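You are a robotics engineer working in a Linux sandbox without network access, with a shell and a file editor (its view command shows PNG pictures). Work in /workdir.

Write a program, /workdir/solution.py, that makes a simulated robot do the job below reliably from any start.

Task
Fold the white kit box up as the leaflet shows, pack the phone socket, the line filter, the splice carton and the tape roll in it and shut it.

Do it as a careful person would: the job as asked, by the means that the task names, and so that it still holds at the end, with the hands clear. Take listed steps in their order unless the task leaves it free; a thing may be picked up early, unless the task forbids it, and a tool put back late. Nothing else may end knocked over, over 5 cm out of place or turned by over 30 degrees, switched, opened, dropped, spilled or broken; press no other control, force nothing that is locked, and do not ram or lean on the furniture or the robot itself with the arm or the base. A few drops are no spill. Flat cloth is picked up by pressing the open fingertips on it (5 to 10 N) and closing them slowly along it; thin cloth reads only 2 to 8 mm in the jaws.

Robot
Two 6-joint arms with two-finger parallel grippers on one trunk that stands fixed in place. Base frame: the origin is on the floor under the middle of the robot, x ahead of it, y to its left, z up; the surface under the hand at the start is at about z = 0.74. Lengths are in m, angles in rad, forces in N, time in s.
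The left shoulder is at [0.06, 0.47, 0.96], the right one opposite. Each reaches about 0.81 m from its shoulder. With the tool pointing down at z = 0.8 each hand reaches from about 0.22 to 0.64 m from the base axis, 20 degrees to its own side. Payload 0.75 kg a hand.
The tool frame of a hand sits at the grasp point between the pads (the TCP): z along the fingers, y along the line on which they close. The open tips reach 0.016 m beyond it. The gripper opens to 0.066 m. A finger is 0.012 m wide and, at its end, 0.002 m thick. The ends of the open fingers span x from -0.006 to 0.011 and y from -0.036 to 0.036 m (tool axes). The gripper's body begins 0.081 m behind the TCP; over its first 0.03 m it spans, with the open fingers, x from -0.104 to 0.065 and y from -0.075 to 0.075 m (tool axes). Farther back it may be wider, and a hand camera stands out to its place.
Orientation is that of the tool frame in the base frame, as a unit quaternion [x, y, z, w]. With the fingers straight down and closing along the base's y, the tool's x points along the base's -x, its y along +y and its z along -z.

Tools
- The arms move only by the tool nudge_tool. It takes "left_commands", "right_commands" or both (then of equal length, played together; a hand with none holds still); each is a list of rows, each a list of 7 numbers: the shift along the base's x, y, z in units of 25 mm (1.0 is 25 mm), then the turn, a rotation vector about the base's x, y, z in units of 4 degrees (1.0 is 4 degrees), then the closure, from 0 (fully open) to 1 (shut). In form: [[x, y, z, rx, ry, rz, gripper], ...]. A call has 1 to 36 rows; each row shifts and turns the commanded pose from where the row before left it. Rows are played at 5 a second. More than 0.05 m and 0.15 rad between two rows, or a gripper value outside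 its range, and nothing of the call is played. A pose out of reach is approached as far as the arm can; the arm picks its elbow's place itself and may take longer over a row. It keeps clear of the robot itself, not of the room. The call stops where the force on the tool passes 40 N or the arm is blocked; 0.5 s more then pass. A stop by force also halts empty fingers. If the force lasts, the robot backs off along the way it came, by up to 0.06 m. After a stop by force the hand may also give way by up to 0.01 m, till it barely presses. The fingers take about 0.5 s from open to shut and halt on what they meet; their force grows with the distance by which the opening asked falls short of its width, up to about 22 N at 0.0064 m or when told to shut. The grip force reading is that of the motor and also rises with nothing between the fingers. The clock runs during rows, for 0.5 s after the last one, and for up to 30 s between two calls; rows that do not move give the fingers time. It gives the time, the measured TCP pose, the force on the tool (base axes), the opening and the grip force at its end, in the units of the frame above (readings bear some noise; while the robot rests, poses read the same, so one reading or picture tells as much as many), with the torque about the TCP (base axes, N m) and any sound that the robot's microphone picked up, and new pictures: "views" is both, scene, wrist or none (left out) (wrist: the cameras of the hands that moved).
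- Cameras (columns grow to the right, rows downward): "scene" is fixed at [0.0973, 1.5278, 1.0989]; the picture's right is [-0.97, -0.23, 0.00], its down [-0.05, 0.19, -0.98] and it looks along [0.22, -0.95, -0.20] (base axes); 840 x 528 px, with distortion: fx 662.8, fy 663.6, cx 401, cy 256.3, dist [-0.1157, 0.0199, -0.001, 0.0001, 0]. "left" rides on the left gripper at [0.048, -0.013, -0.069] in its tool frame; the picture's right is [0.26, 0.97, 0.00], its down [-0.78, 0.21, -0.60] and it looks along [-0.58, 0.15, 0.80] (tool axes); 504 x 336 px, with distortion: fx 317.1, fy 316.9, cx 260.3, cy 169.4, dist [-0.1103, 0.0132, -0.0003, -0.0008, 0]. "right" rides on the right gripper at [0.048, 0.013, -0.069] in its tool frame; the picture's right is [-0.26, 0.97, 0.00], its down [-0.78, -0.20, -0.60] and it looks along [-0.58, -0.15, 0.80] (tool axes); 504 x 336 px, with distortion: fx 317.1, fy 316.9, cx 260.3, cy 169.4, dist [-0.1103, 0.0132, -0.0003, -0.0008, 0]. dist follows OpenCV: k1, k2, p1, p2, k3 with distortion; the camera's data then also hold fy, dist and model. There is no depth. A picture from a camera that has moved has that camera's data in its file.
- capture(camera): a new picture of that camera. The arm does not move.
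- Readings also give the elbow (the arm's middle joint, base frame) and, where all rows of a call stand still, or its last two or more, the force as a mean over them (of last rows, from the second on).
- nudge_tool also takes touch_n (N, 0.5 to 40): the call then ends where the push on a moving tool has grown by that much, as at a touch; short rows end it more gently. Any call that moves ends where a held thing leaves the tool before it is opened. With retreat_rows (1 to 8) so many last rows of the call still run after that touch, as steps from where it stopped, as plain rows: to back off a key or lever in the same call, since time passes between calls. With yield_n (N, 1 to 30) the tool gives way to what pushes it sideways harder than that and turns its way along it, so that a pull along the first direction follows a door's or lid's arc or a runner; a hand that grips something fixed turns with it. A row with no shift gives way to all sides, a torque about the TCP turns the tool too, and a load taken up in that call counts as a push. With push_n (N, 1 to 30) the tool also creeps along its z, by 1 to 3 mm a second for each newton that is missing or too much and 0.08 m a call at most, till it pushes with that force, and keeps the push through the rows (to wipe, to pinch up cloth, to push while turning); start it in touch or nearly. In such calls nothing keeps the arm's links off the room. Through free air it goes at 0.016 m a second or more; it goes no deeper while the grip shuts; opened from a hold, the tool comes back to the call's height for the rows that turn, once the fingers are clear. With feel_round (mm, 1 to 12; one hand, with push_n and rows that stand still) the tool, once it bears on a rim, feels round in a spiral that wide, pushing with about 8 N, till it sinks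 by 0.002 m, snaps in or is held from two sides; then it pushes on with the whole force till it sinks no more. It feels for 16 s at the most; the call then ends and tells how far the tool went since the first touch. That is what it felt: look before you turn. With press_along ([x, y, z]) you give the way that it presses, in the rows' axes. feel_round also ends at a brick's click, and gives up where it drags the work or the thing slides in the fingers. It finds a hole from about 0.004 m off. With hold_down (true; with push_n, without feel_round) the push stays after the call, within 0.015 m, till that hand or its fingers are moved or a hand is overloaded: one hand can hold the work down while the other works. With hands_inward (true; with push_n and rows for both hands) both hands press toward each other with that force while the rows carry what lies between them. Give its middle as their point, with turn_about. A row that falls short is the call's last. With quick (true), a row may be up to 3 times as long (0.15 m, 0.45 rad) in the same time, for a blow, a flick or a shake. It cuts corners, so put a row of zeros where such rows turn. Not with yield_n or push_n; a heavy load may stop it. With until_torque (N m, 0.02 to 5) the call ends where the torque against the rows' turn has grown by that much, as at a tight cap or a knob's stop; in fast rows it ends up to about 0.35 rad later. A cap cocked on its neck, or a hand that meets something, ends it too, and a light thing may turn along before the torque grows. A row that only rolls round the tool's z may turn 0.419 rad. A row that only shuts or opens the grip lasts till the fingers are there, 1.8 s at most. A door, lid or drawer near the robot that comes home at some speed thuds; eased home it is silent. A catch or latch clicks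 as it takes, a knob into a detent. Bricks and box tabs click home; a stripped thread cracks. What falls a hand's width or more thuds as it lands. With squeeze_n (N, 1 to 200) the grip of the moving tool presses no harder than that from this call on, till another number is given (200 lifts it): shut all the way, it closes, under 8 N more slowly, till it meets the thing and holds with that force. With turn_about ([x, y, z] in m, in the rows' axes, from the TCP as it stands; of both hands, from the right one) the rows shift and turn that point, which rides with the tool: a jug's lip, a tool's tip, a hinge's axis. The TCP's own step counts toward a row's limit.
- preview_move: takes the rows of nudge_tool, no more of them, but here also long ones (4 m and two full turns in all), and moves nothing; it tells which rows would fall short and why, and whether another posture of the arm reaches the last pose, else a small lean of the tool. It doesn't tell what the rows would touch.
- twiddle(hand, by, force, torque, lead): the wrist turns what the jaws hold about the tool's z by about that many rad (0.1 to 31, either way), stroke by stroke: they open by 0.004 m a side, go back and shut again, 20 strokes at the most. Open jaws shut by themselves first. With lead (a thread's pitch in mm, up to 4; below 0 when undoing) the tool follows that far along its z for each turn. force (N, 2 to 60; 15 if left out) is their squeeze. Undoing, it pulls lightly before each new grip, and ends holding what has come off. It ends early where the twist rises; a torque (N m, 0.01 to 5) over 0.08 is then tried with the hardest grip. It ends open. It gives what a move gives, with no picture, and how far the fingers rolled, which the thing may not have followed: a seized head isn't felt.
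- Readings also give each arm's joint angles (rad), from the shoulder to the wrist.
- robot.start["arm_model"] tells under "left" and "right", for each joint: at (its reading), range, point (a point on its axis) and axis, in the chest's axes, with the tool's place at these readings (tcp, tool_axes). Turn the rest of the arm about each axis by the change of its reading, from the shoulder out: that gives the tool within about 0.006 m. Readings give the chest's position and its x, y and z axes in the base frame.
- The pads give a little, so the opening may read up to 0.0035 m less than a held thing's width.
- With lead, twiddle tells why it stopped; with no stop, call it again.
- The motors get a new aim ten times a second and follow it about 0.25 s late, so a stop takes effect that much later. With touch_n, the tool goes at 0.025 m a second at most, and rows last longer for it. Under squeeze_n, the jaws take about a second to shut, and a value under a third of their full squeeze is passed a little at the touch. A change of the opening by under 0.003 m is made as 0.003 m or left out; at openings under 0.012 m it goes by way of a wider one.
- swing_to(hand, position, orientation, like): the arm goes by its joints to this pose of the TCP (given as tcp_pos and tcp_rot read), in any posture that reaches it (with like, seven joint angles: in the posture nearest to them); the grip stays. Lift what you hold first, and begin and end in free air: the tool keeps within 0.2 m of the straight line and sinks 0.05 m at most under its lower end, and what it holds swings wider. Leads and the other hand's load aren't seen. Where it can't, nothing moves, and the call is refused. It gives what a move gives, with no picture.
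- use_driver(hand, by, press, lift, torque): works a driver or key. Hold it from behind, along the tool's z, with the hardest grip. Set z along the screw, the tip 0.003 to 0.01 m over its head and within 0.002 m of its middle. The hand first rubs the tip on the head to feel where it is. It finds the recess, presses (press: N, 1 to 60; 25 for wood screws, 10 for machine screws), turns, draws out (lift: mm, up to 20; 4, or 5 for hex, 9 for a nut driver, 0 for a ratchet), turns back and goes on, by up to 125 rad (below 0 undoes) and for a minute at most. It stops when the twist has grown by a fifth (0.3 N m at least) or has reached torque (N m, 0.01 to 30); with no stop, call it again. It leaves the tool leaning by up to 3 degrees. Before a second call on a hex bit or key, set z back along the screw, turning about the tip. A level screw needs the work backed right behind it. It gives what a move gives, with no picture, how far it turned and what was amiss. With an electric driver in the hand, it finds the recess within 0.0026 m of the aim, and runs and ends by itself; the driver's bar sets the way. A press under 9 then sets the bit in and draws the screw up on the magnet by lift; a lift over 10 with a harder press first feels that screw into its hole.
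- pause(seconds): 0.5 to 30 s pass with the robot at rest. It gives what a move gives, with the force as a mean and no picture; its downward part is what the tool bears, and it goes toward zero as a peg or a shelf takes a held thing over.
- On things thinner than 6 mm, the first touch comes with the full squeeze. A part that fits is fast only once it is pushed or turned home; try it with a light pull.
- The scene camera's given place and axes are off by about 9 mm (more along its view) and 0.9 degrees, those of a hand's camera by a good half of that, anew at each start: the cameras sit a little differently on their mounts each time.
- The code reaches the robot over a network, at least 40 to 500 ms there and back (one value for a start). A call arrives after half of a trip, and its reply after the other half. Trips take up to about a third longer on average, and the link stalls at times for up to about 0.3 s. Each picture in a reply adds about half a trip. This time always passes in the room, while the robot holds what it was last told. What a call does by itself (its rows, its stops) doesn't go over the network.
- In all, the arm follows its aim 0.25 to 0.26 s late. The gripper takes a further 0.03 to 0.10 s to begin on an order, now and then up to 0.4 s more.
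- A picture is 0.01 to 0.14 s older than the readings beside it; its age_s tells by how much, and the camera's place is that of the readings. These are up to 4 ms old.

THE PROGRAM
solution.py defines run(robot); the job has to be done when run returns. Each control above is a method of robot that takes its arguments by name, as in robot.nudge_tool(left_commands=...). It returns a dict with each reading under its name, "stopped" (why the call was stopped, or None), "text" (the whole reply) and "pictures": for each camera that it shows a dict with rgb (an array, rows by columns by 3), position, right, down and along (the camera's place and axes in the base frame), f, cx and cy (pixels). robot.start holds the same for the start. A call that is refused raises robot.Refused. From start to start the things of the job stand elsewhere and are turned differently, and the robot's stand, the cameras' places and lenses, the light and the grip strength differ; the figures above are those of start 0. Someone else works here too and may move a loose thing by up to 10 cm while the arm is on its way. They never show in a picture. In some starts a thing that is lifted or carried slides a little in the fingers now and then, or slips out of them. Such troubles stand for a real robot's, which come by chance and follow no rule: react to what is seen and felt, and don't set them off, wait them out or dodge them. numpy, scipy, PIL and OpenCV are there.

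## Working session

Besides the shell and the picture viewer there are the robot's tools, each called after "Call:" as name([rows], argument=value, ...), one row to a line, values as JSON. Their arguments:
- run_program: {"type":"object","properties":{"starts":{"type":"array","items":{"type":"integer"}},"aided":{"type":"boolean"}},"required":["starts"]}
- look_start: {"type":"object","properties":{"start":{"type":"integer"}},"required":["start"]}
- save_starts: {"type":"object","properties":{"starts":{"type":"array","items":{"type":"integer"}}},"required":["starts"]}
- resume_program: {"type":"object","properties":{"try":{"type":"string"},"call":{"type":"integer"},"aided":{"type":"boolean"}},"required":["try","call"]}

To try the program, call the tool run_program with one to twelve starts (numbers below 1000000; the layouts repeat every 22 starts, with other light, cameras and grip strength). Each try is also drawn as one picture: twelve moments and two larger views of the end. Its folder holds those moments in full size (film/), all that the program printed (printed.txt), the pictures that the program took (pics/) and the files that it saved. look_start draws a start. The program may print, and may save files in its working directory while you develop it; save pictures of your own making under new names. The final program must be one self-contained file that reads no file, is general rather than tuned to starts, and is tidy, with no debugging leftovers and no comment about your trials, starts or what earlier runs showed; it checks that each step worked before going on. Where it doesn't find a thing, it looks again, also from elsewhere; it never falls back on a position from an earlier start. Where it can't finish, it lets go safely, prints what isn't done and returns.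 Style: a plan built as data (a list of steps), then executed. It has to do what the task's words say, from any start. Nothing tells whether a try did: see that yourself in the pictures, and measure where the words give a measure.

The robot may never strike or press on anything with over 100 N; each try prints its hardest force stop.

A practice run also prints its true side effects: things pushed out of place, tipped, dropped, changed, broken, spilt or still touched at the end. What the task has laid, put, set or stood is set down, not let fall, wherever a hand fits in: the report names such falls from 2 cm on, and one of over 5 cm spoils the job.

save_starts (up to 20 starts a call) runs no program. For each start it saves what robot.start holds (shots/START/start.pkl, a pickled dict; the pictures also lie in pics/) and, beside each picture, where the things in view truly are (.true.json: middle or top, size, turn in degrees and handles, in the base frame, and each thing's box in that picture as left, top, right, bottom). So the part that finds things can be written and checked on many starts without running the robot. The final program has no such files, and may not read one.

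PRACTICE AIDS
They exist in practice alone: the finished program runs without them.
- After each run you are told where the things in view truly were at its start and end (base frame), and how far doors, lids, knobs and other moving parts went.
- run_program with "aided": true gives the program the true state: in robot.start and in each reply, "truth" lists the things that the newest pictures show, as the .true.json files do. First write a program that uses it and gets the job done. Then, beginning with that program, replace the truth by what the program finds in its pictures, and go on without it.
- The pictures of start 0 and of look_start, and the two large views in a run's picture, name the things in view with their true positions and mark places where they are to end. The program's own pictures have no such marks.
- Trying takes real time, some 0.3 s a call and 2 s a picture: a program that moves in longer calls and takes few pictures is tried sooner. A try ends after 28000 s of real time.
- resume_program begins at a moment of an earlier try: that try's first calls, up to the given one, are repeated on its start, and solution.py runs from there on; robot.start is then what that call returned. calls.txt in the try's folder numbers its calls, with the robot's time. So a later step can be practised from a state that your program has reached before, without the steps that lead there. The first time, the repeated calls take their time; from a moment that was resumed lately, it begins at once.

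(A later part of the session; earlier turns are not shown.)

View /workdir/v/a.png

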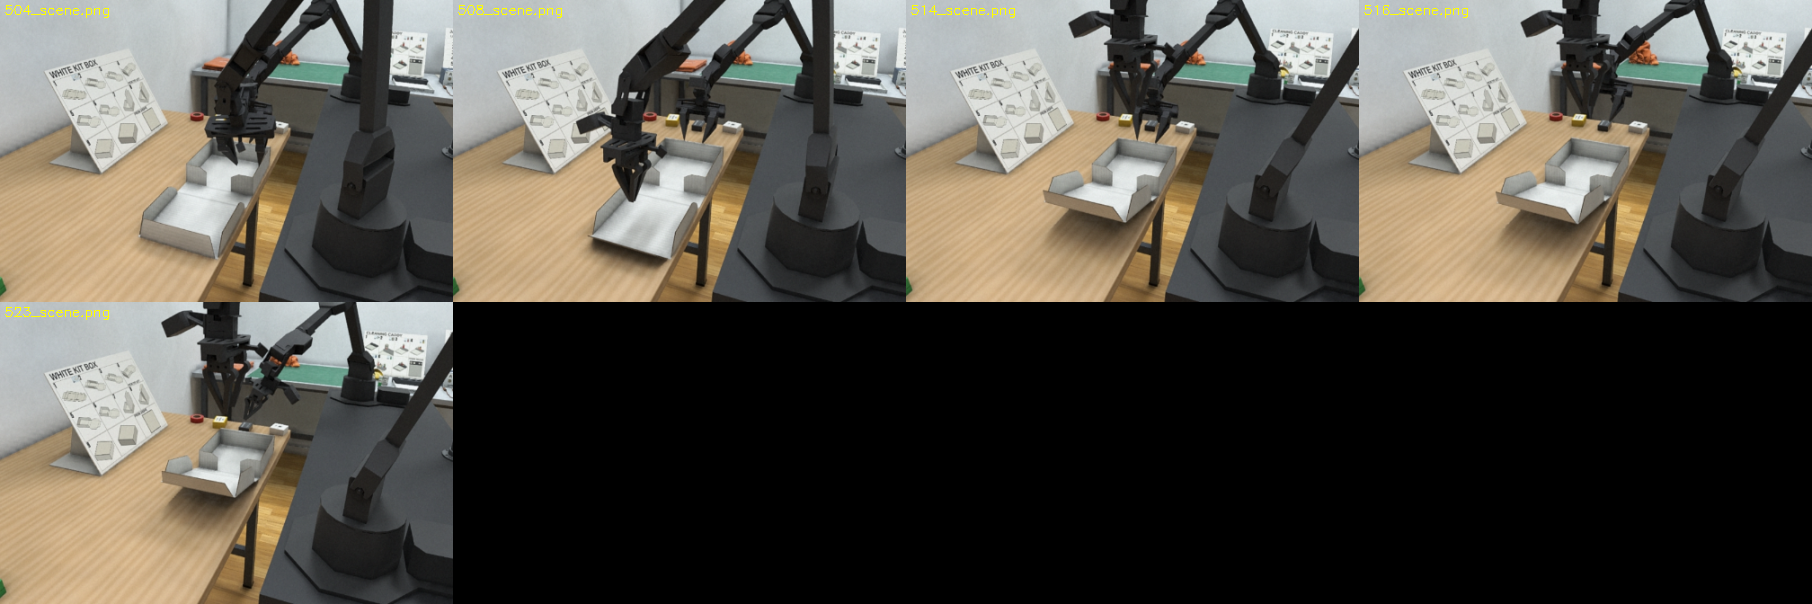

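```bash
cd /workdir && cat src/b_vision.py src/c_setup.py
```

```text
# ---------------------------------------------------------------- the box

# Box axes: origin in the middle of the floor's inner face, x to the right side, y to the lid.
CARD, CARD_TOP = 1.6, 741.6
Panel = namedtuple("Panel", "parent hinge outward outline")


def both_halves(half):
    half = np.array(half, float)
    return np.r_[half, half[::-1] * [-1, 1]]


def box_panels():
    panels = {
        "floor": Panel(None, None, None, both_halves([(91, -94.5), (91, 94.6)])),
        "front wall": Panel("floor", -94.5, -EY, both_halves([(91, -146.6), (91, -94.5)])),
        "wall top": Panel("front wall", -146.6, -EY, both_halves([(88.5, -151.4), (91, -146.6)])),
        "inner wall": Panel("wall top", -151.4, -EY, both_halves(
            [(32.7, -202.1), (35, -204.1), (66.5, -204.1), (68.2, -202.1), (85.5, -202.1), (88.5, -151.4)])),
        "back wall": Panel("floor", 94.6, EY, both_halves([(91, 94.6), (91, 146.7)])),
        "lid": Panel("back wall", 146.7, EY, both_halves([(87.5, 146.7), (87.5, 328.7)])),
        "lid flap": Panel("lid", 328.7, EY, both_halves([(83.5, 328.7), (71.7, 373.4)])),
    }
    for side, s in (("right", 1), ("left", -1)):
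        mirrored = lambda points: (np.array(points, float) * [s, 1])[::s]
        panels[f"{side} side"] = Panel("floor", 91 * s, EX * s, mirrored([(91, -92.1), (142.9, -92.1), (142.9, 92.1), (91, 92.1)]))
        panels[f"{side} front ear"] = Panel(f"{side} side", -92.1, -EY, mirrored(
            [(92.8, -92.1), (92.8, -152.5), (131.2, -152.5), (141.4, -132.6), (141.4, -92.1)]))
        panels[f"{side} back ear"] = Panel(f"{side} side", 92.1, EY, mirrored(
            [(92.8, 92.1), (141.5, 92.1), (141.5, 128.4), (131.5, 148.4), (92.8, 148.4)]))
        panels[f"{side} lid wing"] = Panel("lid", 87.5 * s, EX * s, mirrored(
            [(87.5, 150.6), (100.3, 154.4), (113.2, 166.8), (123.2, 182.2), (132.6, 200.5), (132.6, 306.2), (87.5, 324.2)]))
    return panels


PANELS = box_panels()


def rim_samples(outline, spacing=4):
    """Points along a panel's edges, with the direction that leads off the panel."""
    points, outward = [], []
    for a, b in zip(outline, np.roll(outline, -1, 0)):
        length = norm(b - a)
        if length > 7:
            along, n = (b - a) / length, max(1, int((length - 4) / spacing))
            points += [[*(a + along * (2 + (k + .5) * (length - 4) / n)), 0] for k in range(n)]
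            outward += [[along[1], -along[0], 0]] * n
    return np.reshape(points, (-1, 3)), np.reshape(outward, (-1, 3))


RIMS = {name: rim_samples(panel.outline) for name, panel in PANELS.items()}


class Box:
    """Where the box lies and how far each panel is folded."""

    def __init__(self, x, y, yaw, angles=None):
        self.x, self.y, self.yaw = x, y, yaw
        self.angles = dict(angles or dict.fromkeys(PANELS, 0.))

    def but(self, dx=0, dy=0, dyaw=0, angles=()):
        return Box(self.x + dx, self.y + dy, self.yaw + dyaw, {**self.angles, **dict(angles)})

    @property
    def frame(self):
        return pose([self.x, self.y, CARD_TOP], about_z(np.radians(self.yaw)))

    def placements(self):
        """For each panel, the pose that takes points of the flat blank to the base frame."""
        placed = {"floor": self.frame}
        for name, panel in list(PANELS.items())[1:]:
            placed[name] = placed[panel.parent]
            if self.angles[name]:
                pivot = np.abs(panel.outward) * panel.hinge - EZ * CARD / 2
                R = turn(np.cross(panel.outward, EZ), self.angles[name])
                placed[name] = placed[name] @ pose(pivot - R @ pivot, R)
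        return placed

    def rim(self, eye):
        """The edges of the faces that are turned to the eye: points, outward directions, panel names."""
        points, outward, names = [], [], []
        for name, T in self.placements().items():
            p, d = RIMS[name]
            from_behind = carry(inv(T), eye)[2] < 0
            points.append(carry(T, p - EZ * CARD * from_behind))
            outward.append(d @ T[:3, :3].T)
            names += [name] * len(p)
        return np.concatenate(points), np.concatenate(outward), np.array(names)

    def covers(self, eye, points, margin=1.2):
        """Whether card lies on the lines of sight through these points."""
        covered = np.zeros(len(points), bool)
        for name, T in self.placements().items():
            e, p = carry(inv(T), eye), carry(inv(T), points)
            reach = e[2] / np.where(np.abs(e[2] - p[:, 2]) < 1e-6, 1e-6, e[2] - p[:, 2])
            hit = e[:2] + (p[:, :2] - e[:2]) * reach[:, None]
            hull = cv2.convexHull(PANELS[name].outline.astype(np.float32))[:, 0]
            inside = reach > 0
            for a, b in zip(hull, np.roll(hull, -1, 0)):
                inside &= (hit - a) @ unit([b[1] - a[1], a[0] - b[0]]) < margin
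            covered |= inside
        return covered


# ---------------------------------------------------------------- pictures

class Picture:
    """A hand camera's picture, the pose from which it was taken, and how card-like each pixel is."""

    def __init__(self, shot, arm):
        self.rgb, self.q = np.asarray(shot["rgb"]), arm.q.copy()
        self.focal, self.centre = np.array([shot["f"], shot.get("fy", shot["f"])]), np.array([shot["cx"], shot["cy"]])
        self.dist = np.array(shot.get("dist", np.zeros(5)), float)
        axes = Rotation.from_matrix(np.array([shot["right"], shot["down"], shot["along"]]).T).as_matrix()
        self.pose = pose(np.array(shot["position"]) * 1000, axes)
        self.mount = inv(arm.reported) @ self.pose
        self.smooth = cv2.GaussianBlur(self.rgb.astype(np.float32), (0, 0), .7)
        red, _, blue = cv2.split(cv2.GaussianBlur(self.smooth, (0, 0), .8) + 1)
        self.dark = cv2.dilate((np.maximum(red, blue) < 70).astype(np.uint8), np.ones((7, 7), np.uint8))
        self.tint, self.blue = blue / red, np.ascontiguousarray(self.smooth[..., 2])

    def judge(self, card_tint, bench_tint):
        self.card = np.clip((self.tint - bench_tint) / (card_tint - bench_tint) * 2 - .5, 0, 1).astype(np.float32)
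        self.card[self.smooth.max(2) < 60] = 0
        self.paleness = (self.blue - bench_tint * self.smooth[..., 0]).astype(np.float32)

    def project(self, points, T=None):
        T = self.pose if T is None else T
        c = (points - T[:3, 3]) @ T[:3, :3]
        xy = c[..., :2] / np.maximum(c[..., 2:], 1)
        x, y, k = xy[..., 0], xy[..., 1], self.dist
        r2 = np.minimum(x * x + y * y, 2.5)
        radial = 1 + k[0] * r2 + k[1] * r2 * r2
        bent = np.stack([x * radial + 2 * k[2] * x * y + k[3] * (r2 + 2 * x * x),
                         y * radial + k[2] * (r2 + 2 * y * y) + 2 * k[3] * x * y], -1)
        return bent * self.focal + self.centre

    def shows(self, pixels, border=4):
        size = np.array(self.rgb.shape[1::-1])
        return ((pixels > border) & (pixels < size - 1 - border)).all(-1)


def sample(image, pixels, outside=None):
    flat = np.float32(np.clip(pixels, -1e4, 1e4)).reshape(len(pixels), -1, 2)
    border = dict(borderMode=cv2.BORDER_REPLICATE) if outside is None else dict(borderValue=outside)
    return cv2.remap(image, flat, None, cv2.INTER_LINEAR, **border).reshape(pixels.shape[:-1])


def find_edges(image, pixels, normals, reach, contrast):
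    """The strongest fall in brightness along each normal: where it is, and whether there is one."""
    steps = np.arange(-reach - 1.5, reach + 1.6, .5)
    values = sample(image, pixels[:, None] + normals[:, None] * steps[:, None])
    fall = values[:, :-4] - values[:, 4:]
    i, each = np.clip(fall.argmax(1), 1, fall.shape[1] - 2), np.arange(len(fall))
    a, b, c = fall[each, i - 1], fall[each, i], fall[each, i + 1]
    offset = steps[i + 2] + .5 * np.clip(.5 * (a - c) / (a - 2 * b + c - 1e-6), -1, 1)
    return pixels + normals * offset[:, None], (b > contrast) & (b >= a) & (b >= c)


def image_normals(picture, points, along, outward, T=None):
    pixels = picture.project(points, T)
    d = picture.project(points + along, T) - pixels
    normals = d[:, ::-1] * [1, -1] / (norm(d, axis=1, keepdims=True) + 1e-9)
    return pixels, normals * np.sign(((picture.project(points + outward, T) - pixels) * normals).sum(1))[:, None]


def silhouette(picture, box, T=None):
    """The rim points that stand against the background: indices, points, pixels, normals, panel names."""
    eye = (picture.pose if T is None else T)[:3, 3]
    points, outward, names = box.rim(eye)
    placed = box.placements()
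    along = np.cross([placed[name][:3, 2] for name in names], outward)
    pixels, normals = image_normals(picture, points, along, outward, T)
    aside = np.cross(along, points - eye)
    aside *= (np.sign((aside * outward).sum(1)) / (norm(aside, axis=1) + 1e-9))[:, None]
    keep = np.flatnonzero(~box.covers(eye, points + 3 * aside))
    return keep, points[keep], pixels[keep], normals[keep], names[keep]


def search_box(picture, box, shift, spin, stride, leave_out=()):
    """Slide and turn the box's outline over the picture; the best place and its score."""
    _, points, _, normals, names = silhouette(picture, box)
    chosen = np.flatnonzero(~np.isin(names, leave_out))[::3]
    points, normals = points[chosen], normals[chosen]
    pixel_stride = stride * picture.focal[0] / (picture.pose[2, 3] - CARD_TOP) * .8
    blurred = cv2.GaussianBlur(picture.card, (0, 0), pixel_stride / 2)
    grid = np.arange(-shift, shift + 1e-6, stride)
    shifts = np.array([(x, y, 0) for x in grid for y in grid])
    middle = box.frame[:3, 3] + box.frame[:3, 1] * 80
    best = (-np.inf, box)
    for angle in np.linspace(-spin, spin, 2 * int(spin * 2.2 / stride) + 1):
        R = turn(EZ, angle)
        turned = (points - middle) @ R.T + middle
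        tilt = -angle if picture.pose[2, 2] < 0 else angle
        across = normals @ turn(EZ, tilt)[:2, :2].T * pixel_stride
        pixels = picture.project(turned + shifts[:, None])
        score = ((sample(blurred, pixels - across) - sample(blurred, pixels + across)) * picture.shows(pixels)).sum(1)
        k = score.argmax()
        if score[k] > best[0]:
            origin = R @ (box.frame[:3, 3] - middle) + middle + shifts[k]
            best = (score[k], Box(*origin[:2], box.yaw + angle, box.angles))
    return best[1], best[0]


def match_edges(picture, image, pixels, normals, reach, contrast):
    seen = picture.shows(pixels)
    found, good = find_edges(image, pixels, normals, reach, contrast)
    return found, seen & good & picture.shows(found) & (sample(picture.hidden, found) == 0)


# ---------------------------------------------------------------- calibration

# Three edges of a finger (tool axes, y from its inner face), each with a point beside it on the finger.
FINGER_EDGES = np.array([[(8.11, 2.16, 15.26), (16.07, 19.76, -25)], [(8.11, 0, 15.26), (-1.64, 0, 15.26)],
                         [(-1.64, 0, 15.26), (-16.43, 4.04, -25)]])
# Spreads of the joint offsets and of the errors of the camera's mount, the arm's base and the tool.
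SPREADS = np.r_[.015, .015, .015, .06, .04, .05, [5] * 3, [.007] * 3, [8] * 3, [.012] * 3, .4, .4, .8, [.001] * 3]


def finger_samples():
    points, along, outward = [], [], []
    for s in (1, -1):
        for (a, b), ts in zip(FINGER_EDGES, (np.linspace(.08, 1, 10), np.linspace(.15, .85, 6), np.linspace(.08, 1, 10))):
            for t in ts:
                p = a + (b - a) * t
                points.append((p + EY * OPEN / 2) * [1, s, 1])
                along.append(unit(b - a) * [1, s, 1])
                outward.append(unit(p - [0, 3, -5]) * [1, s, 1])
    return np.array(points), np.array(along), np.array(outward)


class Camera:
    """A hand's camera. Its pictures of the flat blank and of the fingers calibrate it and its arm."""

    def __init__(self, rig, arm):
        self.rig, self.arm = rig, arm
        self.values, self.views, self.fingers = np.zeros(24), [], None
        self.mount = Picture(rig.robot.start["pictures"][arm.name], arm).mount
        self.tints, self.hidden = None, None

    def pose_at(self, q, values=None):
        offsets, mount, base, tool = (self.values if values is None else values).reshape(4, 6)
        return twist(base) @ self.arm.forward(q + offsets) @ twist(tool) @ twist(mount) @ self.mount

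    def take(self):
        """The picture of the last move, or a new one."""
        name = self.arm.name
        shot = self.rig.reply.get("pictures", {}).pop(name, None) or self.rig.robot.capture(camera=name)["pictures"][name]
        picture = Picture(shot, self.arm)
        picture.pose = self.pose_at(picture.q)
        picture.hidden = picture.dark if self.hidden is None else self.hidden
        picture.judge(*(self.tints or self.guess_tints(picture)))
        return picture

    @staticmethod
    def guess_tints(picture):
        tints = picture.tint[picture.smooth[..., 0] >= np.percentile(picture.smooth[..., 0], 40)]
        card, bench = np.percentile(tints, [97, 25])
        return (card, bench) if card > 1.25 * bench else (1.6 * bench, bench)

    def aim(self, target, distance, R):
        """The tool pose with these axes from which the camera sees the target in its middle."""
        T = pose(R=R) @ self.mount
        return pose(np.asarray(target) - T[:3, 2] * distance - T[:3, 3], R)

    def add_view(self, picture, box, slack):
        """Fit the camera's pose to the flat blank's outline. Returns whether it fits."""
        T = box.frame @ inv(search_box(picture, box, slack, slack / 6, max(3, slack / 10))[0].frame) @ picture.pose
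        for reach in (16, 12, 8, 5, 3, 2):
            _, points, pixels, normals, _ = silhouette(picture, box, T)
            found, good = match_edges(picture, picture.blue if reach < 8 else picture.paleness, pixels, normals, reach, 14)
            if good.sum() < 60:
                return False
            errors = lambda x: ((picture.project(points[good], T @ twist(x)) - found[good]) * normals[good]).sum(1)
            fit = least_squares(lambda x: np.r_[errors(x), x[:3] / 50, x[3:] * 5], np.zeros(6),
                                loss="cauchy", f_scale=reach / 4, x_scale=[1] * 3 + [.003] * 3)
            T = T @ twist(fit.x)
        expected = (picture.shows(pixels) & (sample(picture.hidden, pixels) == 0)).sum()
        if (np.abs(fit.fun[:-6]) < .7).sum() < max(50, .65 * expected):
            return False
        weight = np.linalg.cholesky(fit.jac.T @ fit.jac).T
        self.views.append((picture, inv(box.frame) @ T, weight))
        inner, outer = (np.median(sample(picture.tint, pixels[good] + s * normals[good])) for s in (-6, 6))
        self.tints = (inner, outer) if self.tints is None else tuple(.7 * np.array(self.tints) + .3 * np.array([inner, outer]))
        return True

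    def find_fingers(self):
        """Against the brightest background of all views, find the fingers' edges and mask them."""
        picture = self.views[0][0]
        red = np.sort([view[0].smooth[..., 0] for view in self.views], 0)[-2]
        self.hidden = cv2.dilate((red < .55 * np.median(red)).astype(np.uint8), np.ones((9, 9), np.uint8))
        points, along, outward = finger_samples()
        x = np.zeros(6)
        for reach in (30, 15, 6, 3, 2):
            pixels, normals = image_normals(picture, points, along, outward, twist(x) @ self.mount)
            found, good = find_edges(-red, pixels, normals, reach, 25)
            good &= picture.shows(found)

            def errors(x, p=points[good], f=found[good], n=normals[good]):
                return ((picture.project(p, twist(x) @ self.mount) - f) * n).sum(1)
            x = least_squares(lambda x: np.r_[errors(x), x / SPREADS[6:12] / 4], x, loss="soft_l1",
                              f_scale=reach / 4, x_scale=SPREADS[6:12]).x
        self.fingers = errors

    def adjust(self, box, free_box):
        """Find the errors that explain all views, and with free_box the blank's place too."""
        def errors(x):
            frame = box.but(*x[24:] * free_box).frame
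            parts = [x[:24] / SPREADS, x[24:] / 200]
            for picture, seen, weight in self.views:
                D = inv(frame @ seen) @ self.pose_at(picture.q, x[:24])
                parts.append(weight @ np.r_[D[:3, 3], cv2.Rodrigues(D[:3, :3])[0].ravel()] * 1.2)
            if self.fingers:
                parts.append(self.fingers(x[6:12]) * 3)
            return np.concatenate(parts)
        fit = least_squares(errors, np.r_[self.values, 0, 0, 0], x_scale=np.r_[SPREADS, 10, 10, 1], loss="soft_l1", f_scale=3)
        self.adopt(fit.x[:24])
        self.misfits = norm(fit.fun[27:27 + 6 * len(self.views)].reshape(-1, 6), axis=1)
        box = box.but(*fit.x[24:] * free_box)
        if len(self.views) > 5 and self.misfits.max() > max(12, 4 * np.median(self.misfits)):
            del self.views[self.misfits.argmax()]
            return self.adjust(box, free_box)
        return box

    def adopt(self, values):
        self.values = np.array(values)
        offsets, _, base, tool = self.values.reshape(4, 6)
        self.arm.offsets, self.arm.base, self.arm.tool = offsets, twist(base), twist(tool)

    def plan_views(self, box, count):
        """Poses over the blank that tell most about the errors, in a short order."""
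        rng, arm, options = np.random.default_rng(1), self.arm, []
        for _ in range(6000):
            R = turn(EX, rng.uniform(-40, 40)) @ turn(EY, rng.uniform(-35, 35)) @ turn(EZ, rng.uniform(-140, 140)) @ DOWN
            target = carry(box.frame, [rng.uniform(-50, 50), rng.uniform(-150, 270), 0])
            T = self.aim(target, rng.uniform(230, 400), R)
            x, _, z = T[:3, 3]
            body = T[:3, 3] - 130 * R[:, 2]
            if (R @ self.mount[:3, 2])[2] < -.72 and 270 < x < 490 and 270 < body[0] < 490 and z > 840 and arm.room([T]) > .25:
                q = arm.joints_for(T)
                if abs(q[3]) < 1.3 and abs(q[5]) < 2.6 and len(options) < 120:
                    options.append(q)
        gains = []
        for q in options:
            C = inv(self.pose_at(q))
            moved = [C @ self.pose_at(q, self.values + d) for d in np.diag(SPREADS) * .01]
            J = np.array([np.r_[D[:3, 3] / .5, logr(D[:3, :3]) / .0015] for D in moved]).T * 100
            gains.append(J.T @ J)
        known, chosen = np.eye(24), []
        while len(chosen) < min(count, len(options)):
            k = max(set(range(len(options))) - set(chosen), key=lambda k: np.linalg.slogdet(known + gains[k])[1])
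            known = known + gains[k]
            chosen.append(k)
        return sorted((options[k] for k in chosen), key=lambda q: q[5] * np.sign(-arm.q[5] + 1e-9))


DOWN = np.diag([-1., 1, -1])


# ---------------------------------------------------------------- getting ready

def placed(tips, R):
    return pose(np.asarray(tips, float) - R @ TIP, R)


class Job:
    """The robot, its cameras and what is known of the box."""

    def __init__(self, robot):
        self.rig = Rig(robot)
        self.left, self.right = self.rig.left, self.rig.right
        self.cameras = {arm: Camera(self.rig, arm) for arm in (self.left, self.right)}
        self.box = None

    def parking(self, arm):
        return placed([300, 400 * arm.side, 1000], DOWN)

    def find_blank(self):
        """Look down from high up, and from other places if need be, till the blank's outline fits."""
        camera = self.cameras[self.left]
        self.rig.swing(self.right, self.parking(self.right))
        for k, (x, y, distance) in enumerate([(420, 230, 470), (420, 120, 430), (420, 350, 430), (470, 230, 400)]):
            T = camera.aim([x, y, CARD_TOP], distance, turn(EY, 12) @ turn(EZ, -15) @ DOWN)
            if k:
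                self.rig.travel(self.left, T)
            else:
                self.rig.swing(self.left, T)
            picture = camera.take()
            guesses = [search_box(picture, Box(x, y - 60, yaw), 204, 20, 12) for yaw in (-40, 0, 40, 80)]
            box = max(guesses, key=lambda guess: guess[1])[0]
            if camera.add_view(picture, box, 24):
                self.box = camera.adjust(box, True)
                return
        raise Trouble("the blank is not to be seen")

    def calibrate(self, hand, views):
        arm = self.rig.arms[hand]
        camera, sets_frame = self.cameras[arm], arm is self.left
        for q in camera.plan_views(self.box, views):
            self.rig.play({arm: arm.joint_path(q, OPEN, 840)}, views="wrist")
            if camera.add_view(camera.take(), self.box, 60 if len(camera.views) < 4 else 18):
                self.box = camera.adjust(self.box, sets_frame)
        if len(camera.views) < views / 2:
            raise Trouble(f"the {hand} camera saw the blank too seldom")
        camera.find_fingers()
        self.box = camera.adjust(self.box, sets_frame)
        self.rig.travel(arm, self.parking(arm))

    def inspect(self, arm, target, hands, panels=(), distance=270):
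        camera = self.cameras[arm]
        views = [camera.aim(target, distance, R) for R in hands if (R @ camera.mount[:3, 2])[2] < -.6]
        T = easiest(arm, [T for T in views if T[0, 3] > 285] or views, lambda T: [T])
        self.rig.travel(arm, T, OPEN, views="wrist")
        self.locate(camera.take(), panels)

    def locate(self, picture, panels):
        cheat(self)
```

```bash
cd /workdir && cat src/d_strokes.py src/z_dev.py src/x8.py; cat runs/054_start14/out.txt | cut -c1-170
```

```text
# ---------------------------------------------------------------- creasing

# Where on its crease each panel is worked (box axes), and how far the panel reaches from there.
CREASES = {"left side": ((-91, 10), 51.9), "right side": ((91, 10), 51.9), "inner wall": ((0, -149), 53.1),
           "left lid wing": ((-87.5, 255), 45.1), "right lid wing": ((87.5, 255), 45.1), "lid flap": ((0, 328.7), 44.7)}
KEPT, ELASTIC = .587, 12.4    # a fold springs back to KEPT * (its largest angle - ELASTIC)


def rest_after(angle):
    return max(0, KEPT * (angle - ELASTIC))


class Crease:
    """Strokes of one hand that fold a panel up from the bench.

    The inner fingertip, the anchor, holds the card down beside the crease. The outer finger takes
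    the panel's edge, and the hand rolls about the anchor.
    """
    variant = dict(s0=7, s1=5, n=20, h=3, stages=(23,))

    def __init__(self, job, arm, name, top=45):
        self.job, self.rig, self.arm, self.name, self.top = job, job.rig, arm, name, top
        self.length, self.inset = CREASES[name][1], 10
        self.refer()

        def merit(way):
            self.sense, self.pitch = way
            poses = [self.pose(0, 60, 75)] + [self.pose(roll, 60) for roll in np.linspace(0, top, 7)]
            room = arm.room(poses)
            spin = abs(arm.joints_for(poses[0])[5] - arm.q[5]) if room > 0 else 0
            return min(room, .28) - .003 * (abs(self.pitch) + spin) - .005 * (self.pitch > 0)
        self.sense, self.pitch = max(((s, p) for s in (1, -1) for p in (0, -12, 12, -20, 20)), key=merit)
        self.press = np.interp(norm((self.hinge - arm.shoulder)[:2]), [250, 450], [11, 14])

    def refer(self):
        frame = self.job.box.frame
        self.hinge, self.outward = carry(frame, [*CREASES[self.name][0], 0]), frame[:3, :3] @ PANELS[self.name].outward

    def angle(self):
        angles = self.job.box.angles
        return angles[self.name] + angles["wall top"] * (self.name == "inner wall")

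    def anchor_point(self, width):
        return TIP - [TIP_WIDTH / 2 * np.sign(self.pitch), self.sense * (width / 2 + TIP_THICKNESS), 0]

    def pose(self, roll, width, up=0, out=0):
        c, s = cosd(roll), sind(roll)
        R = tool_axes(self.outward * s - EZ * c, self.sense * (self.outward * c + EZ * s)) @ turn(EY, self.pitch)
        anchor = self.hinge - self.outward * (self.inset + TIP_THICKNESS - out) + EZ * (up + .5)
        return pose(anchor - R @ self.anchor_point(width), R)

    def measured_inset(self):
        return (self.hinge - carry(self.arm.true_pose(), self.anchor_point(self.arm.opening))) @ self.outward - TIP_THICKNESS

    def gap(self, inset, angle, roll):
        """The opening at which the outer finger holds the panel at this angle, by its edge or with the tip."""
        depth = self.length * sind(angle - roll) - inset * sind(roll)
        by_edge = inset * cosd(roll) + self.length * cosd(angle - roll) + CARD / 2 * sind(angle - roll) - RECESS * max(depth, 0)
        return max(by_edge, (inset * sind(angle) + CARD) / sind(angle - roll)) if angle - roll > 80 else by_edge

    def move(self, *vias, **options):
        return self.rig.move(self.arm, *vias, **options)

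    def inspect(self):
        """Look at the panel from the inner side."""
        self.refer()
        pitch, hands = self.pitch, []
        for roll in (22, 8):
            for self.pitch in (pitch, 0, 14, -14, 26, -26):
                hands.append(self.pose(roll, OPEN)[:3, :3])
        self.pitch = pitch
        self.job.inspect(self.arm, self.hinge + self.outward * 10, hands, [self.name])

    def approach(self):
        self.refer()
        self.rig.travel(self.arm, self.pose(0, OPEN, 75), OPEN, squeeze_n=FULL_SQUEEZE)

    def seat(self, inset, roll, width, press, out=0):
        self.inset = inset
        self.move(Via(self.pose(roll, width, 4, out), width), Via(), squeeze_n=FULL_SQUEEZE)
        self.rig.settle(self.arm, 1.2)
        self.move(Via(self.pose(roll, width), rows=1), Via(force=-EZ * press, rows=2))

    def lift(self):
        """Take the panel by its edge and roll it up. Returns the angle at which it will rest."""
        rest, L, v = self.angle(), self.length, self.variant
        flat, reach = rest < 4, self.length * cosd(rest)
        seated = min(OPEN - reach - 3.2, 22)
        width, plant = seated + reach + 3, np.interp(rest, [0, 4, 10], [-1.4, -1, .3])
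        force = lambda roll: -EZ * np.interp(roll, [15, 40], [v['n'], self.press]) - self.outward * v['h']
        self.seat(seated, plant, width, v['n'])
        self.move(Via(self.pose(plant, width - 3), width - 10, force(0), 2), Via(rows=4), squeeze_n=5)
        self.sh('close')
        inset = np.clip(self.arm.opening - reach, 1, seated + 4)
        self.inset = np.clip(self.measured_inset(), seated - 3, seated + 1)
        angle_at = lambda roll: roll + np.degrees(np.arcsin(np.clip(sind(rest) + inset * sind(roll) / L, 0, 1)))
        rolls = np.r_[0, 1, 2.5, 4.5, 7, 10, 13, 16:self.top - 1:3.5, self.top] if flat else np.r_[2, 5:self.top - 1:4, self.top]
        slack = 0
        width_at = lambda roll: self.gap(inset, angle_at(roll), roll) + slack
        for stage in np.split(rolls, np.searchsorted(rolls, np.array(v['stages'] if flat else ()) + .1)):
            done = self.move(*[Via(self.pose(roll, width_at(roll)), width_at(roll) - 8, force(roll), 1) for roll in stage],
                             squeeze_n=v['s0'] if flat and stage[-1] < 25 else v['s1'], may_stop=True)
            error = self.arm.opening - width_at(stage[-1])
            self.sh(f'roll {stage[-1]} e{error:.1f}')
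            slack += error
            if not done or self.arm.squeeze < 1.5:
                break
        self.release()

    def release(self):
        """Ease the anchor, let the panel spring back and rise clear of it."""
        T, width = self.arm.true_pose(), self.arm.opening
        aside = T[:3, 1] * self.sense * (OPEN - width) / 2
        self.move(Via(force=-EZ * 6, rows=1), Via(pose(aside / 2) @ T, width + 1, rows=1), Via(pose(aside) @ T, (width + OPEN) / 2, rows=1),
                  Via(pose(aside + EZ * 3) @ T, OPEN, EZ * 0, 1), pose(aside + EZ * 15 + self.outward * 8) @ T, self.pose(0, OPEN, 70), squeeze_n=FULL_SQUEEZE)
        self.sh('back')

    def fold(self, goal):
        """Push a panel that stands well up past the upright. The further in the anchor fits, the further it goes."""
        rest = self.angle()
        inset = min(OPEN - self.gap(0, rest, 0) - 7, self.length)
        goal = min(goal, np.interp(inset, [15, 30, 42], [128, 140, 175]))
        assist = np.degrees(np.arcsin(np.clip((sind(44) - sind(rest)) * self.length / inset, sind(2), sind(24))))
        freed = assist + np.degrees(np.arcsin(min(1, sind(rest) + inset * sind(assist) / self.length)))
        roll_at = lambda angle: np.clip(angle - 78, np.interp(angle, [rest, freed, freed + 30], [2, assist, 2]), self.top)
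        width_at = lambda angle: self.gap(inset, angle, roll_at(angle))
        angles = [rest]
        for angle in np.arange(rest, goal, .25):
            if width_at(angles[-1]) - width_at(angle) > 2.9 or abs(roll_at(angle) - roll_at(angles[-1])) > 3.9:
                angles.append(angle)
        force = lambda angle: -EZ * np.interp(roll_at(angle), [20, 45], [20, 17]) - self.outward * 2
        at = lambda angle: self.pose(roll_at(angle), width_at(angle))
        self.seat(inset, 2, width_at(rest) + 7, 20)
        rising = [Via(at(a), width_at(a), force(a), 1) for a in angles + [goal]]
        upright = np.searchsorted(angles, 85)
        done = self.move(Via(at(rest), width_at(rest), force(rest), 3), *rising[1:upright], squeeze_n=8, may_stop=True)
        if not done or self.arm.opening > self.arm.width + 16:
            self.sh(f'STUCK i{inset:.0f} w{self.arm.width:.0f}')
            return self.release()
        if not self.move(*rising[upright:], Via(), squeeze_n=FULL_SQUEEZE, may_stop=True):
            return self.release()
        self.sh(f'over {goal:.0f} i{inset:.0f} w{self.arm.width:.0f}')
        back = [goal] + [a for a in angles[::-2] if a > 80]
        self.move(*[Via(at(a), width_at(late), -EZ * 10, 1) for late, a in zip(back, back[1:])], Via(rows=1))
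        width = min(self.gap(inset, rest_after(goal), 2) + 14, OPEN)
        self.move(Via(self.pose(2, width), width - 4, -EZ * 6, 3), Via(self.pose(2, width, 4), width, EZ * 0, 1), self.pose(0, width, 70))
        self.sh('up')

    def sh(self, tag):
        show(self.job, f'  {tag} d{self.measured_inset():.1f}', self.arm, only=self.name)


import os, pickle, time, traceback
OUT = open('out.txt', 'w')
_m = re.search(r'(\d+)_start(\d+)', os.getcwd())
RUN, START = (int(_m[1]), int(_m[2])) if _m else (0, int(os.environ.get('START', 14)))
def say(*a): print(*a, file=OUT, flush=True)
def r1(v, n=1): return np.round(np.asarray(v, float), n).tolist()
AB = {'left side':'LS','right side':'RS','left front ear':'LFE','right front ear':'RFE','left back ear':'LBE','right back ear':'RBE','front wall':'FW','wall top':'WT','inner wall':'IW','back wall':'BW','lid':'LID','left lid wing':'LW','right lid wing':'RW','lid flap':'FL'}
class Log:
    def __init__(s, robot):
        s.r = robot; s.start = robot.start; s.Refused = robot.Refused; s.log = [('start', {}, dict(robot.start, pictures=dict(robot.start.get('pictures', {}))))]; s.truth = {}; s.take(robot.start)
    def take(s, r):
        if 'truth' in r: s.truth = {t['name'].replace('white kit box ', '').replace('white kit box', 'box'): t for t in r['truth']}
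    def __getattr__(s, n):
        f = getattr(s.r, n)
        def g(**k):
            r = f(**k); s.log.append((n, k, dict(r, pictures=dict(r.get('pictures') or {})))); s.take(r)
            if n == 'nudge_tool':
                x = [l for l in r['text'].split('\n') if l and not l.startswith(('left_', 'right_', 'time', 'chest', 'left joints', 'right joints', 'stops so', 'picture')) and '.png' not in l]
                if x: say('   !', len(s.log) - 1, ' '.join(x)[:150])
            return r
        return g
def true_box(job):
    th = job.rig.robot.truth
    if 'box' not in th: return None
    if 'back wall' not in th and 'lid' in th:
        p = (np.array(th['lid']['pivot']) - th['box']['centre']) * 1000; p = turn(EZ, -th['box']['yaw']) @ p; th['back wall'] = dict(now=np.degrees(np.arctan2(p[2], p[1] - 94.6)), pivot=None)
    if 'lid' not in th and 'lid flap' in th:
        p = (np.array(th['lid flap']['pivot']) - th['box']['centre']) * 1000; p = turn(EZ, -th['box']['yaw']) @ p - EY * 94.6; lid = np.degrees(np.arccos(np.clip((p[1:] @ p[1:] - 52.1 ** 2 - 182 ** 2) / (2 * 52.1 * 182), -1, 1))) * (norm(p[1:]) < 230)
        th['lid'] = dict(now=lid, pivot=None); th.setdefault('back wall', dict(now=np.degrees(np.arctan2(p[2], p[1]) - np.arctan2(182 * sind(lid), 52.1 + 182 * cosd(lid))), pivot=None))
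    b = th['box']; flat = lambda *n: all(k in th and abs(th[k]['now']) < 2 for k in n)
    ref = {'left side': (-91, 0), 'right side': (91, 0), 'front wall': (0, -94.5), 'back wall': (0, 94.6)}
    if flat('front wall'): ref['wall top'] = (0, -146.6)
    if flat('back wall'): ref['lid'] = (0, 146.7)
    a = np.array([(0, 0)] + [v for k, v in ref.items() if k in th and th[k]['pivot'] is not None]); c = np.array([b['centre'][:2]] + [th[k]['pivot'][:2] for k in ref if k in th and th[k]['pivot'] is not None]) * 1000
    yaw = np.degrees(np.angle((((c - c.mean(0)) @ [1, 1j]) * ((a - a.mean(0)) @ [1, -1j])).sum())) if len(a) > 2 else b['yaw']
    return Box(*(c.mean(0) - turn(EZ, yaw)[:2, :2] @ a.mean(0)), yaw, {k: th[k]['now'] if k in th and k != 'floor' else job.box.angles[k] for k in PANELS})
SNAP = {}; STATES = {}
def reload_state(job, run, call):
    arms, box, job.rig.clicks = pickle.loads(pickle.load(open(f'/workdir/runs/{run:03d}_start{START}/states.pkl', 'rb'))[call]); job.box = Box(**box)
    for n, d in arms.items(): vars(job.rig.arms[n]).update(d)
def show(job, tag, *arms, only=None):
    for k, cam in SNAP.items():
        if tag.strip().startswith(k): job.rig.robot.capture(camera=cam)
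    STATES[len(job.rig.robot.log) - 1] = pickle.dumps(({n: {k: getattr(a, k) for k in ('command', 'aim', 'width', 'force', 'drift', 'bias', 'adrift')} for n, a in job.rig.arms.items()}, vars(job.box), job.rig.clicks))
    th = job.rig.robot.truth; t = f"{tag} c{len(job.rig.robot.log)-1} t{job.rig.reply['time_s']:.0f}"; B = inv(job.box.frame)
    for a in arms: t += f" {a.name[0]}{'' if only else str([round(v) for v in carry(B @ a.true_pose(), TIP)]).replace(' ', '')} w{a.opening:.1f} g{a.squeeze:.0f} F{norm(a.felt):.0f}"
    b = true_box(job)
    if b and hasattr(job, 'D'):
        E = B @ job.D @ b.frame; t += f" | {E[0,3]:.1f},{E[1,3]:.1f},{heading(E):.1f}" + (f" z{th['box']['centre'][2]*1000-741:.0f} tilt{th['box']['tilt']}" if th['box']['tilt'] > 1 else '')
    say(t, ' '.join(f"{v}{th[k]['now']:.0f}" for k, v in AB.items() if k in th and (abs(th[k]['now']) > 1.5 if not only else k == only or only == 'inner wall' and k in ('wall top', 'front wall'))))
def cheat(job):
    if os.environ.get('FAKE'): return
    b = true_box(job)
    if b is None: return say('box unseen')
    E = job.D @ b.frame; job.box = Box(E[0, 3], E[1, 3], heading(E), b.angles)
def start(robot, run, park=True):
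    if not os.environ.get('FAKE') and not {'left', 'right'} <= set(robot.start.get('pictures') or {}):
        robot.start['pictures'] = pickle.load(open(f'/workdir/shots/{START % 22}/start.pkl', 'rb'))['pictures']
    job = Job(robot)
    if os.environ.get('FAKE'): job.box = Box(**vars(robot.r.box)); job.D = np.eye(4); job.cameras[job.left].hidden = job.cameras[job.right].hidden = np.zeros((336, 504), np.uint8); job.cameras[job.left].tints = job.cameras[job.right].tints = (.96, .55)
    else: restore(job, f'/workdir/runs/{run:03d}_start{START}/cal.pkl')
    if park:
        job.rig.swing(job.right, job.parking(job.right)); job.rig.swing(job.left, job.parking(job.left)); robot.capture(camera='scene')
    return job
def fresh_cal(robot):
    job = Job(robot); job.find_blank()
    for h, n in (('left', 13), ('right', 8)):
        job.calibrate(h, n); c = job.cameras[job.rig.arms[h]]; say(h, len(c.views), r1(c.misfits, 0))
    b = true_box(job); job.D = job.box.frame @ inv(b.frame); keep(job, 'cal.pkl'); robot.capture(camera='scene'); return job
def keep(job, name):
    pickle.dump(dict(box=vars(job.box), D=getattr(job, 'D', None), cams={a.name: (c.values, c.mount, c.tints, c.hidden) for a, c in job.cameras.items()}), open(name, 'wb'))
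def restore(job, name):
    d = pickle.load(open(name, 'rb')); job.box = Box(**d['box'])
    if d['D'] is not None: job.D = d['D']
    for a, c in job.cameras.items():
        v, c.mount, c.tints, c.hidden = d['cams'][a.name]; c.adopt(v)
def run(robot):
    L = Log(robot); t = time.time()
    try: main(L)
    except Exception: say(traceback.format_exc()[-900:])
    finally: pickle.dump(STATES, open('states.pkl', 'wb')); pickle.dump(L.log, open('log.pkl', 'wb')); say('real', round(time.time() - t), 'sim', L.log[-1][2].get('time_s'))
V=[dict(s0=7,s1=6,n=20,h=2,stages=(23,)),dict(s0=6,s1=5,n=21,h=0,stages=())]
FAKE=os.environ.get('FAKE')
def look(job):
    job.rig.robot.capture(camera='scene'); cheat(job)
def fk(job,**k):
    if FAKE: job.box.angles.update({n:k[a] for n,a in AB.items() if a in k})
def home(job,tol=22,Y=165):
    for i in range(2):
        cheat(job); b=job.box
        if abs(b.yaw)<5 and -tol<b.x-385<14 and abs(b.y-Y)<tol: break
        slide_box(job,job.left,[-94,0,18],EX,Box(390,Y,0,b.angles))
def crease(job,name,goal,over,top=45):
    if name!='left side': home(job)
    cheat(job); c=Crease(job,job.left,name,top); say('#',name,c.sense,c.pitch,round(c.press)); k=START//2; sh=c.sh
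    c.sh=lambda tag: None if tag in('close','back') else sh(tag)
    for i in range(9):
        c.inspect(); a=c.angle()
        if a>=goal: break
        if name!='left side' and job.box.x<355: home(job)
        c.approach(); c.variant=V[(k+i)%2]; OUT.write(f'v{(k+i)%2}')
        try: c.lift() if a<37 else c.fold(over)
        except Trouble as e: say('T',str(e)[:60]); c.release()
        if FAKE: job.box.angles[name]=min(goal,[40,68,90][int(a>=24)+int(a>=60)])
def creases(job):
    crease(job,'left side',62,146); home(job)
    crease(job,'right side',72,146); crease(job,'left side',72,146)
    for n in('left lid wing','right lid wing','lid flap'): crease(job,n,85,174)
    crease(job,'inner wall',7,0,36)
    home(job,12)
    job.rig.travel(job.left,job.parking(job.left)); look(job); show(job,'CREASED')
def front(job):
    L,R=job.left,job.right
    for s in('right','left'):
        if job.box.angles[s+' front ear']>60: continue
        back_side(job,L,s); look(job); fold_ear(job,R,s,'front'); look(job)
        if not FAKE and job.box.angles[s+' front ear']<55: raise Trouble('ear')
        if s=='left': scoop_front(job,R)
        let_up(job,L)
    look(job); show(job,'EARS')
    press_on(job,L,[0,-106,.5],50,18,8); look(job); crease_inner_wall(job,R); let_up(job,L); look(job)
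    press_on(job,L,[0,55,.5],35,16); look(job); show(job,'INNER')
    roll_front(job,R); fk(job,FW=90,IW=90,WT=90,LS=90,RS=90,LFE=90,RFE=90); look(job)
    if not FAKE and job.box.angles['inner wall']+job.box.angles['wall top']<165: raise Trouble('roll')
    let_up(job,L); look(job); show(job,'FRONT')
def back(job):
    L,R=job.left,job.right
    press_on(job,R,[0,-92.3,53],45,12,56)
    for s in('right','left'): fold_ear(job,L,s,'back'); look(job)
    show(job,'BEARS'); lift_lid(job,L); fk(job,BW=28,LID=0); job.rig.travel(L,job.parking(L)); look(job)
    let_up(job,R,60); look(job); slide_box(job,R,[0,-92,30],EY,Box(390,30,0,job.box.angles)); look(job); show(job,'BACK')
def shut(job):
    L,R=job.left,job.right
    press_on(job,R,[0,-92.3,53],45,10,56); assert job.box.angles['back wall']>12; raise_back(job,L); shut_lid(job,L,R); look(job); show(job,'SHUT')
    job.rig.robot.pause(seconds=5); look(job); show(job,'later')
def click_tabs(job,arm,T):
    rig=job.rig
    def sh(t):
        th=rig.robot.truth; show(job,t,arm,only='none'); say('     ',[th[k]['now'] for k in('front wall','wall top','inner wall') if k in th],rig.clicks)
    def mv(t,*v,**k):
        if rig.clicks: return
        rig.move(arm,*v,**k); sh(t)
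    mv('slow8',Via(T,0,rows=6),Via(rows=6),squeeze_n=7.9)
    mv('press',Via(force=-EZ*12,rows=2),Via(rows=3))
    mv('full',Via(force=EZ*0,rows=1),Via(rows=4),squeeze_n=FULL_SQUEEZE)
    mv('w12',Via(width=12,rows=2),Via(rows=2))
    mv('slow8',Via(width=0,rows=3),Via(rows=5),squeeze_n=6)
    mv('press',Via(force=-EZ*12,rows=2),Via(rows=3))
    mv('w12',Via(width=12,force=EZ*0,rows=2),Via(pose(EZ*36)@T),squeeze_n=FULL_SQUEEZE)
    mv('high',Via(width=0,rows=3),Via(rows=2))
    mv('press',Via(force=-EZ*14,rows=2),Via(rows=3))
    mv('press+',Via(force=-EZ*24,rows=2),Via(rows=3))
def main(robot):
    SNAP.update({'lid (1':'scene','pressed':'scene'})
    job=start(robot,33,park=False); L,R=job.left,job.right; rig=job.rig
    if FAKE: job.box=Box(390,130,0); rig.swing(R,job.parking(R)); rig.swing(L,job.parking(L))
    else: reload_state(job,52,52)
    at=lambda y,z: job.box.frame@placed([0,y,z],leaning(EY,10))
    rig.travel(L,at(305,90),4); rig.move(L,at(305,30),at(328,28),at(345,20),at(356,8),at(356,4),Via(),step=8); show(job,'flat',L); rig.move(L,at(345,25),at(310,35),at(310,90)); look(job); show(job,'uncreased')
    lift_lid(job,L); fk(job,BW=28,LID=0); job.rig.travel(L,job.parking(L)); look(job)
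    let_up(job,R,60); look(job); slide_box(job,R,[0,-92,30],EY,Box(390,30,0,job.box.angles)); look(job); show(job,'BACK')
    shut(job); robot.pause(seconds=30); look(job); show(job,'30s')
flat c2 t944 l[-2,355,5] w5.0 g0 F3 | -0.1,-0.0,0.1 LS91 RS91 LFE90 RFE90 FW90 WT87 IW92 RW94 FL10
uncreased c4 t946 | 0.0,0.0,-0.0 LS91 RS91 LFE90 RFE90 FW90 WT87 IW92 RW94 FL42
  lifted c7 t958 l[-89,66,116] w0.8 g33 F15 | -1.2,-0.4,0.8 LS91 LFE90 RFE90 LBE90 FW90 WT88 IW92 BW90 LID-3 LW90
lid lifted c8 t964 l[-87,165,132] w39.9 g0 F5 | 0.1,0.4,-0.1 LS91 RS91 LFE90 RFE90 LBE90 FW90 WT88 IW92 BW20 LID-2 LW89
  pinched c15 t977 r[0,-92,30] w5.5 g33 F5 | 0.0,1.2,-0.0 LS91 RS91 LFE90 RFE90 LBE90 RBE91 FW90 WT88 IW93 BW17 FL44
  slid c18 t985 r[1,-93,99] w55.5 g0 F5 | -0.5,0.2,0.4 LS91 RS91 LFE90 RFE90 LBE90 RBE91 FW90 WT87 IW92 BW17 FL44
BACK c19 t985 | 0.0,0.0,-0.0 LS91 RS91 LFE90 RFE90 LBE90 RBE91 FW90 WT87 IW92 BW17 FL44
  held c24 t994 r[2,-89,56] w55.5 g0 F9 | 0.0,0.0,-0.0 LS91 RS91 LFE90 RFE90 LBE90 RBE91 FW90 WT87 IW92 BW17 FL44
  lid up c26 t1005 l[-1,113,186] w39.9 g0 F8 | 0.1,0.2,-0.2 RS91 LFE90 RFE90 FW90 WT87 IW92 BW82 LID6 LW89 RW94 FL46
back up c27 t1009 l[1,99,42] w39.9 g0 F9 | -0.2,-0.3,0.0 LFE90 RFE90 LBE90 RBE91 FW90 WT87 IW92 BW90 RW94
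  lid (28, 125, 46) c28 t1011 l[4,86,76] w39.9 g0 F6 | -0.2,-0.3,0.0 LFE90 RFE90 LBE90 RBE91 FW90 WT87 IW92 BW90 LID24 RW94
  lid (40, 150, 38) c29 t1012 l[4,70,73] w39.9 g0 F10 | -0.2,-0.3,0.0 LFE90 RFE90 LBE90 RBE91 FW90 WT88 IW92 BW90 LID50 FL46
  lid (75, 164, 35) c30 t1014 l[14,44,74] w40.4 g2 F26 | 6.2,-7.8,-1.2 LFE90 RFE90 LBE110 RBE110 FW90 WT88 IW92 BW91 LID62 FL49
   ! 31 stopped in row 6 (left hand): the force on the tool passed its limit at 40 N (the readings are from after the stop); the commanded pose is now the mea
45,10,56); assert job.box.angles['back wall']>12; raise_back(job,L); shut_lid(job,L,R); look(job); show(job,'SHUT')
                                                                                                     ~~~~~~~~^^^^^^^^^
  File "solution.py", line 1117, in shut_lid
    rig.move(arm, *[arc(*point) for point in stage], step=7)
    ~~~~~~~~^^^^^^^^^^^^^^^^^^^^^^^^^^^^^^^^^^^^^^^^^^^^^^^^
  File "solution.py", line 300, in move
    return self.play({arm: arm.path(vias, step, spin)}, **options)
           ~~~~~~~~~^^^^^^^^^^^^^^^^^^^^^^^^^^^^^^^^^^^^^^^^^^^^^^
  File "solution.py", line 295, in play
    raise Trouble(f"a move was stopped: {self.reply['stopped'] or 'out of reach'}")
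<run_path>.Trouble: a move was stopped: stopped in row 6 (left hand): the force on the tool passed its limit at 40 N (the readings are from after the stop); the commanded

real 126 sim 1016.1
```

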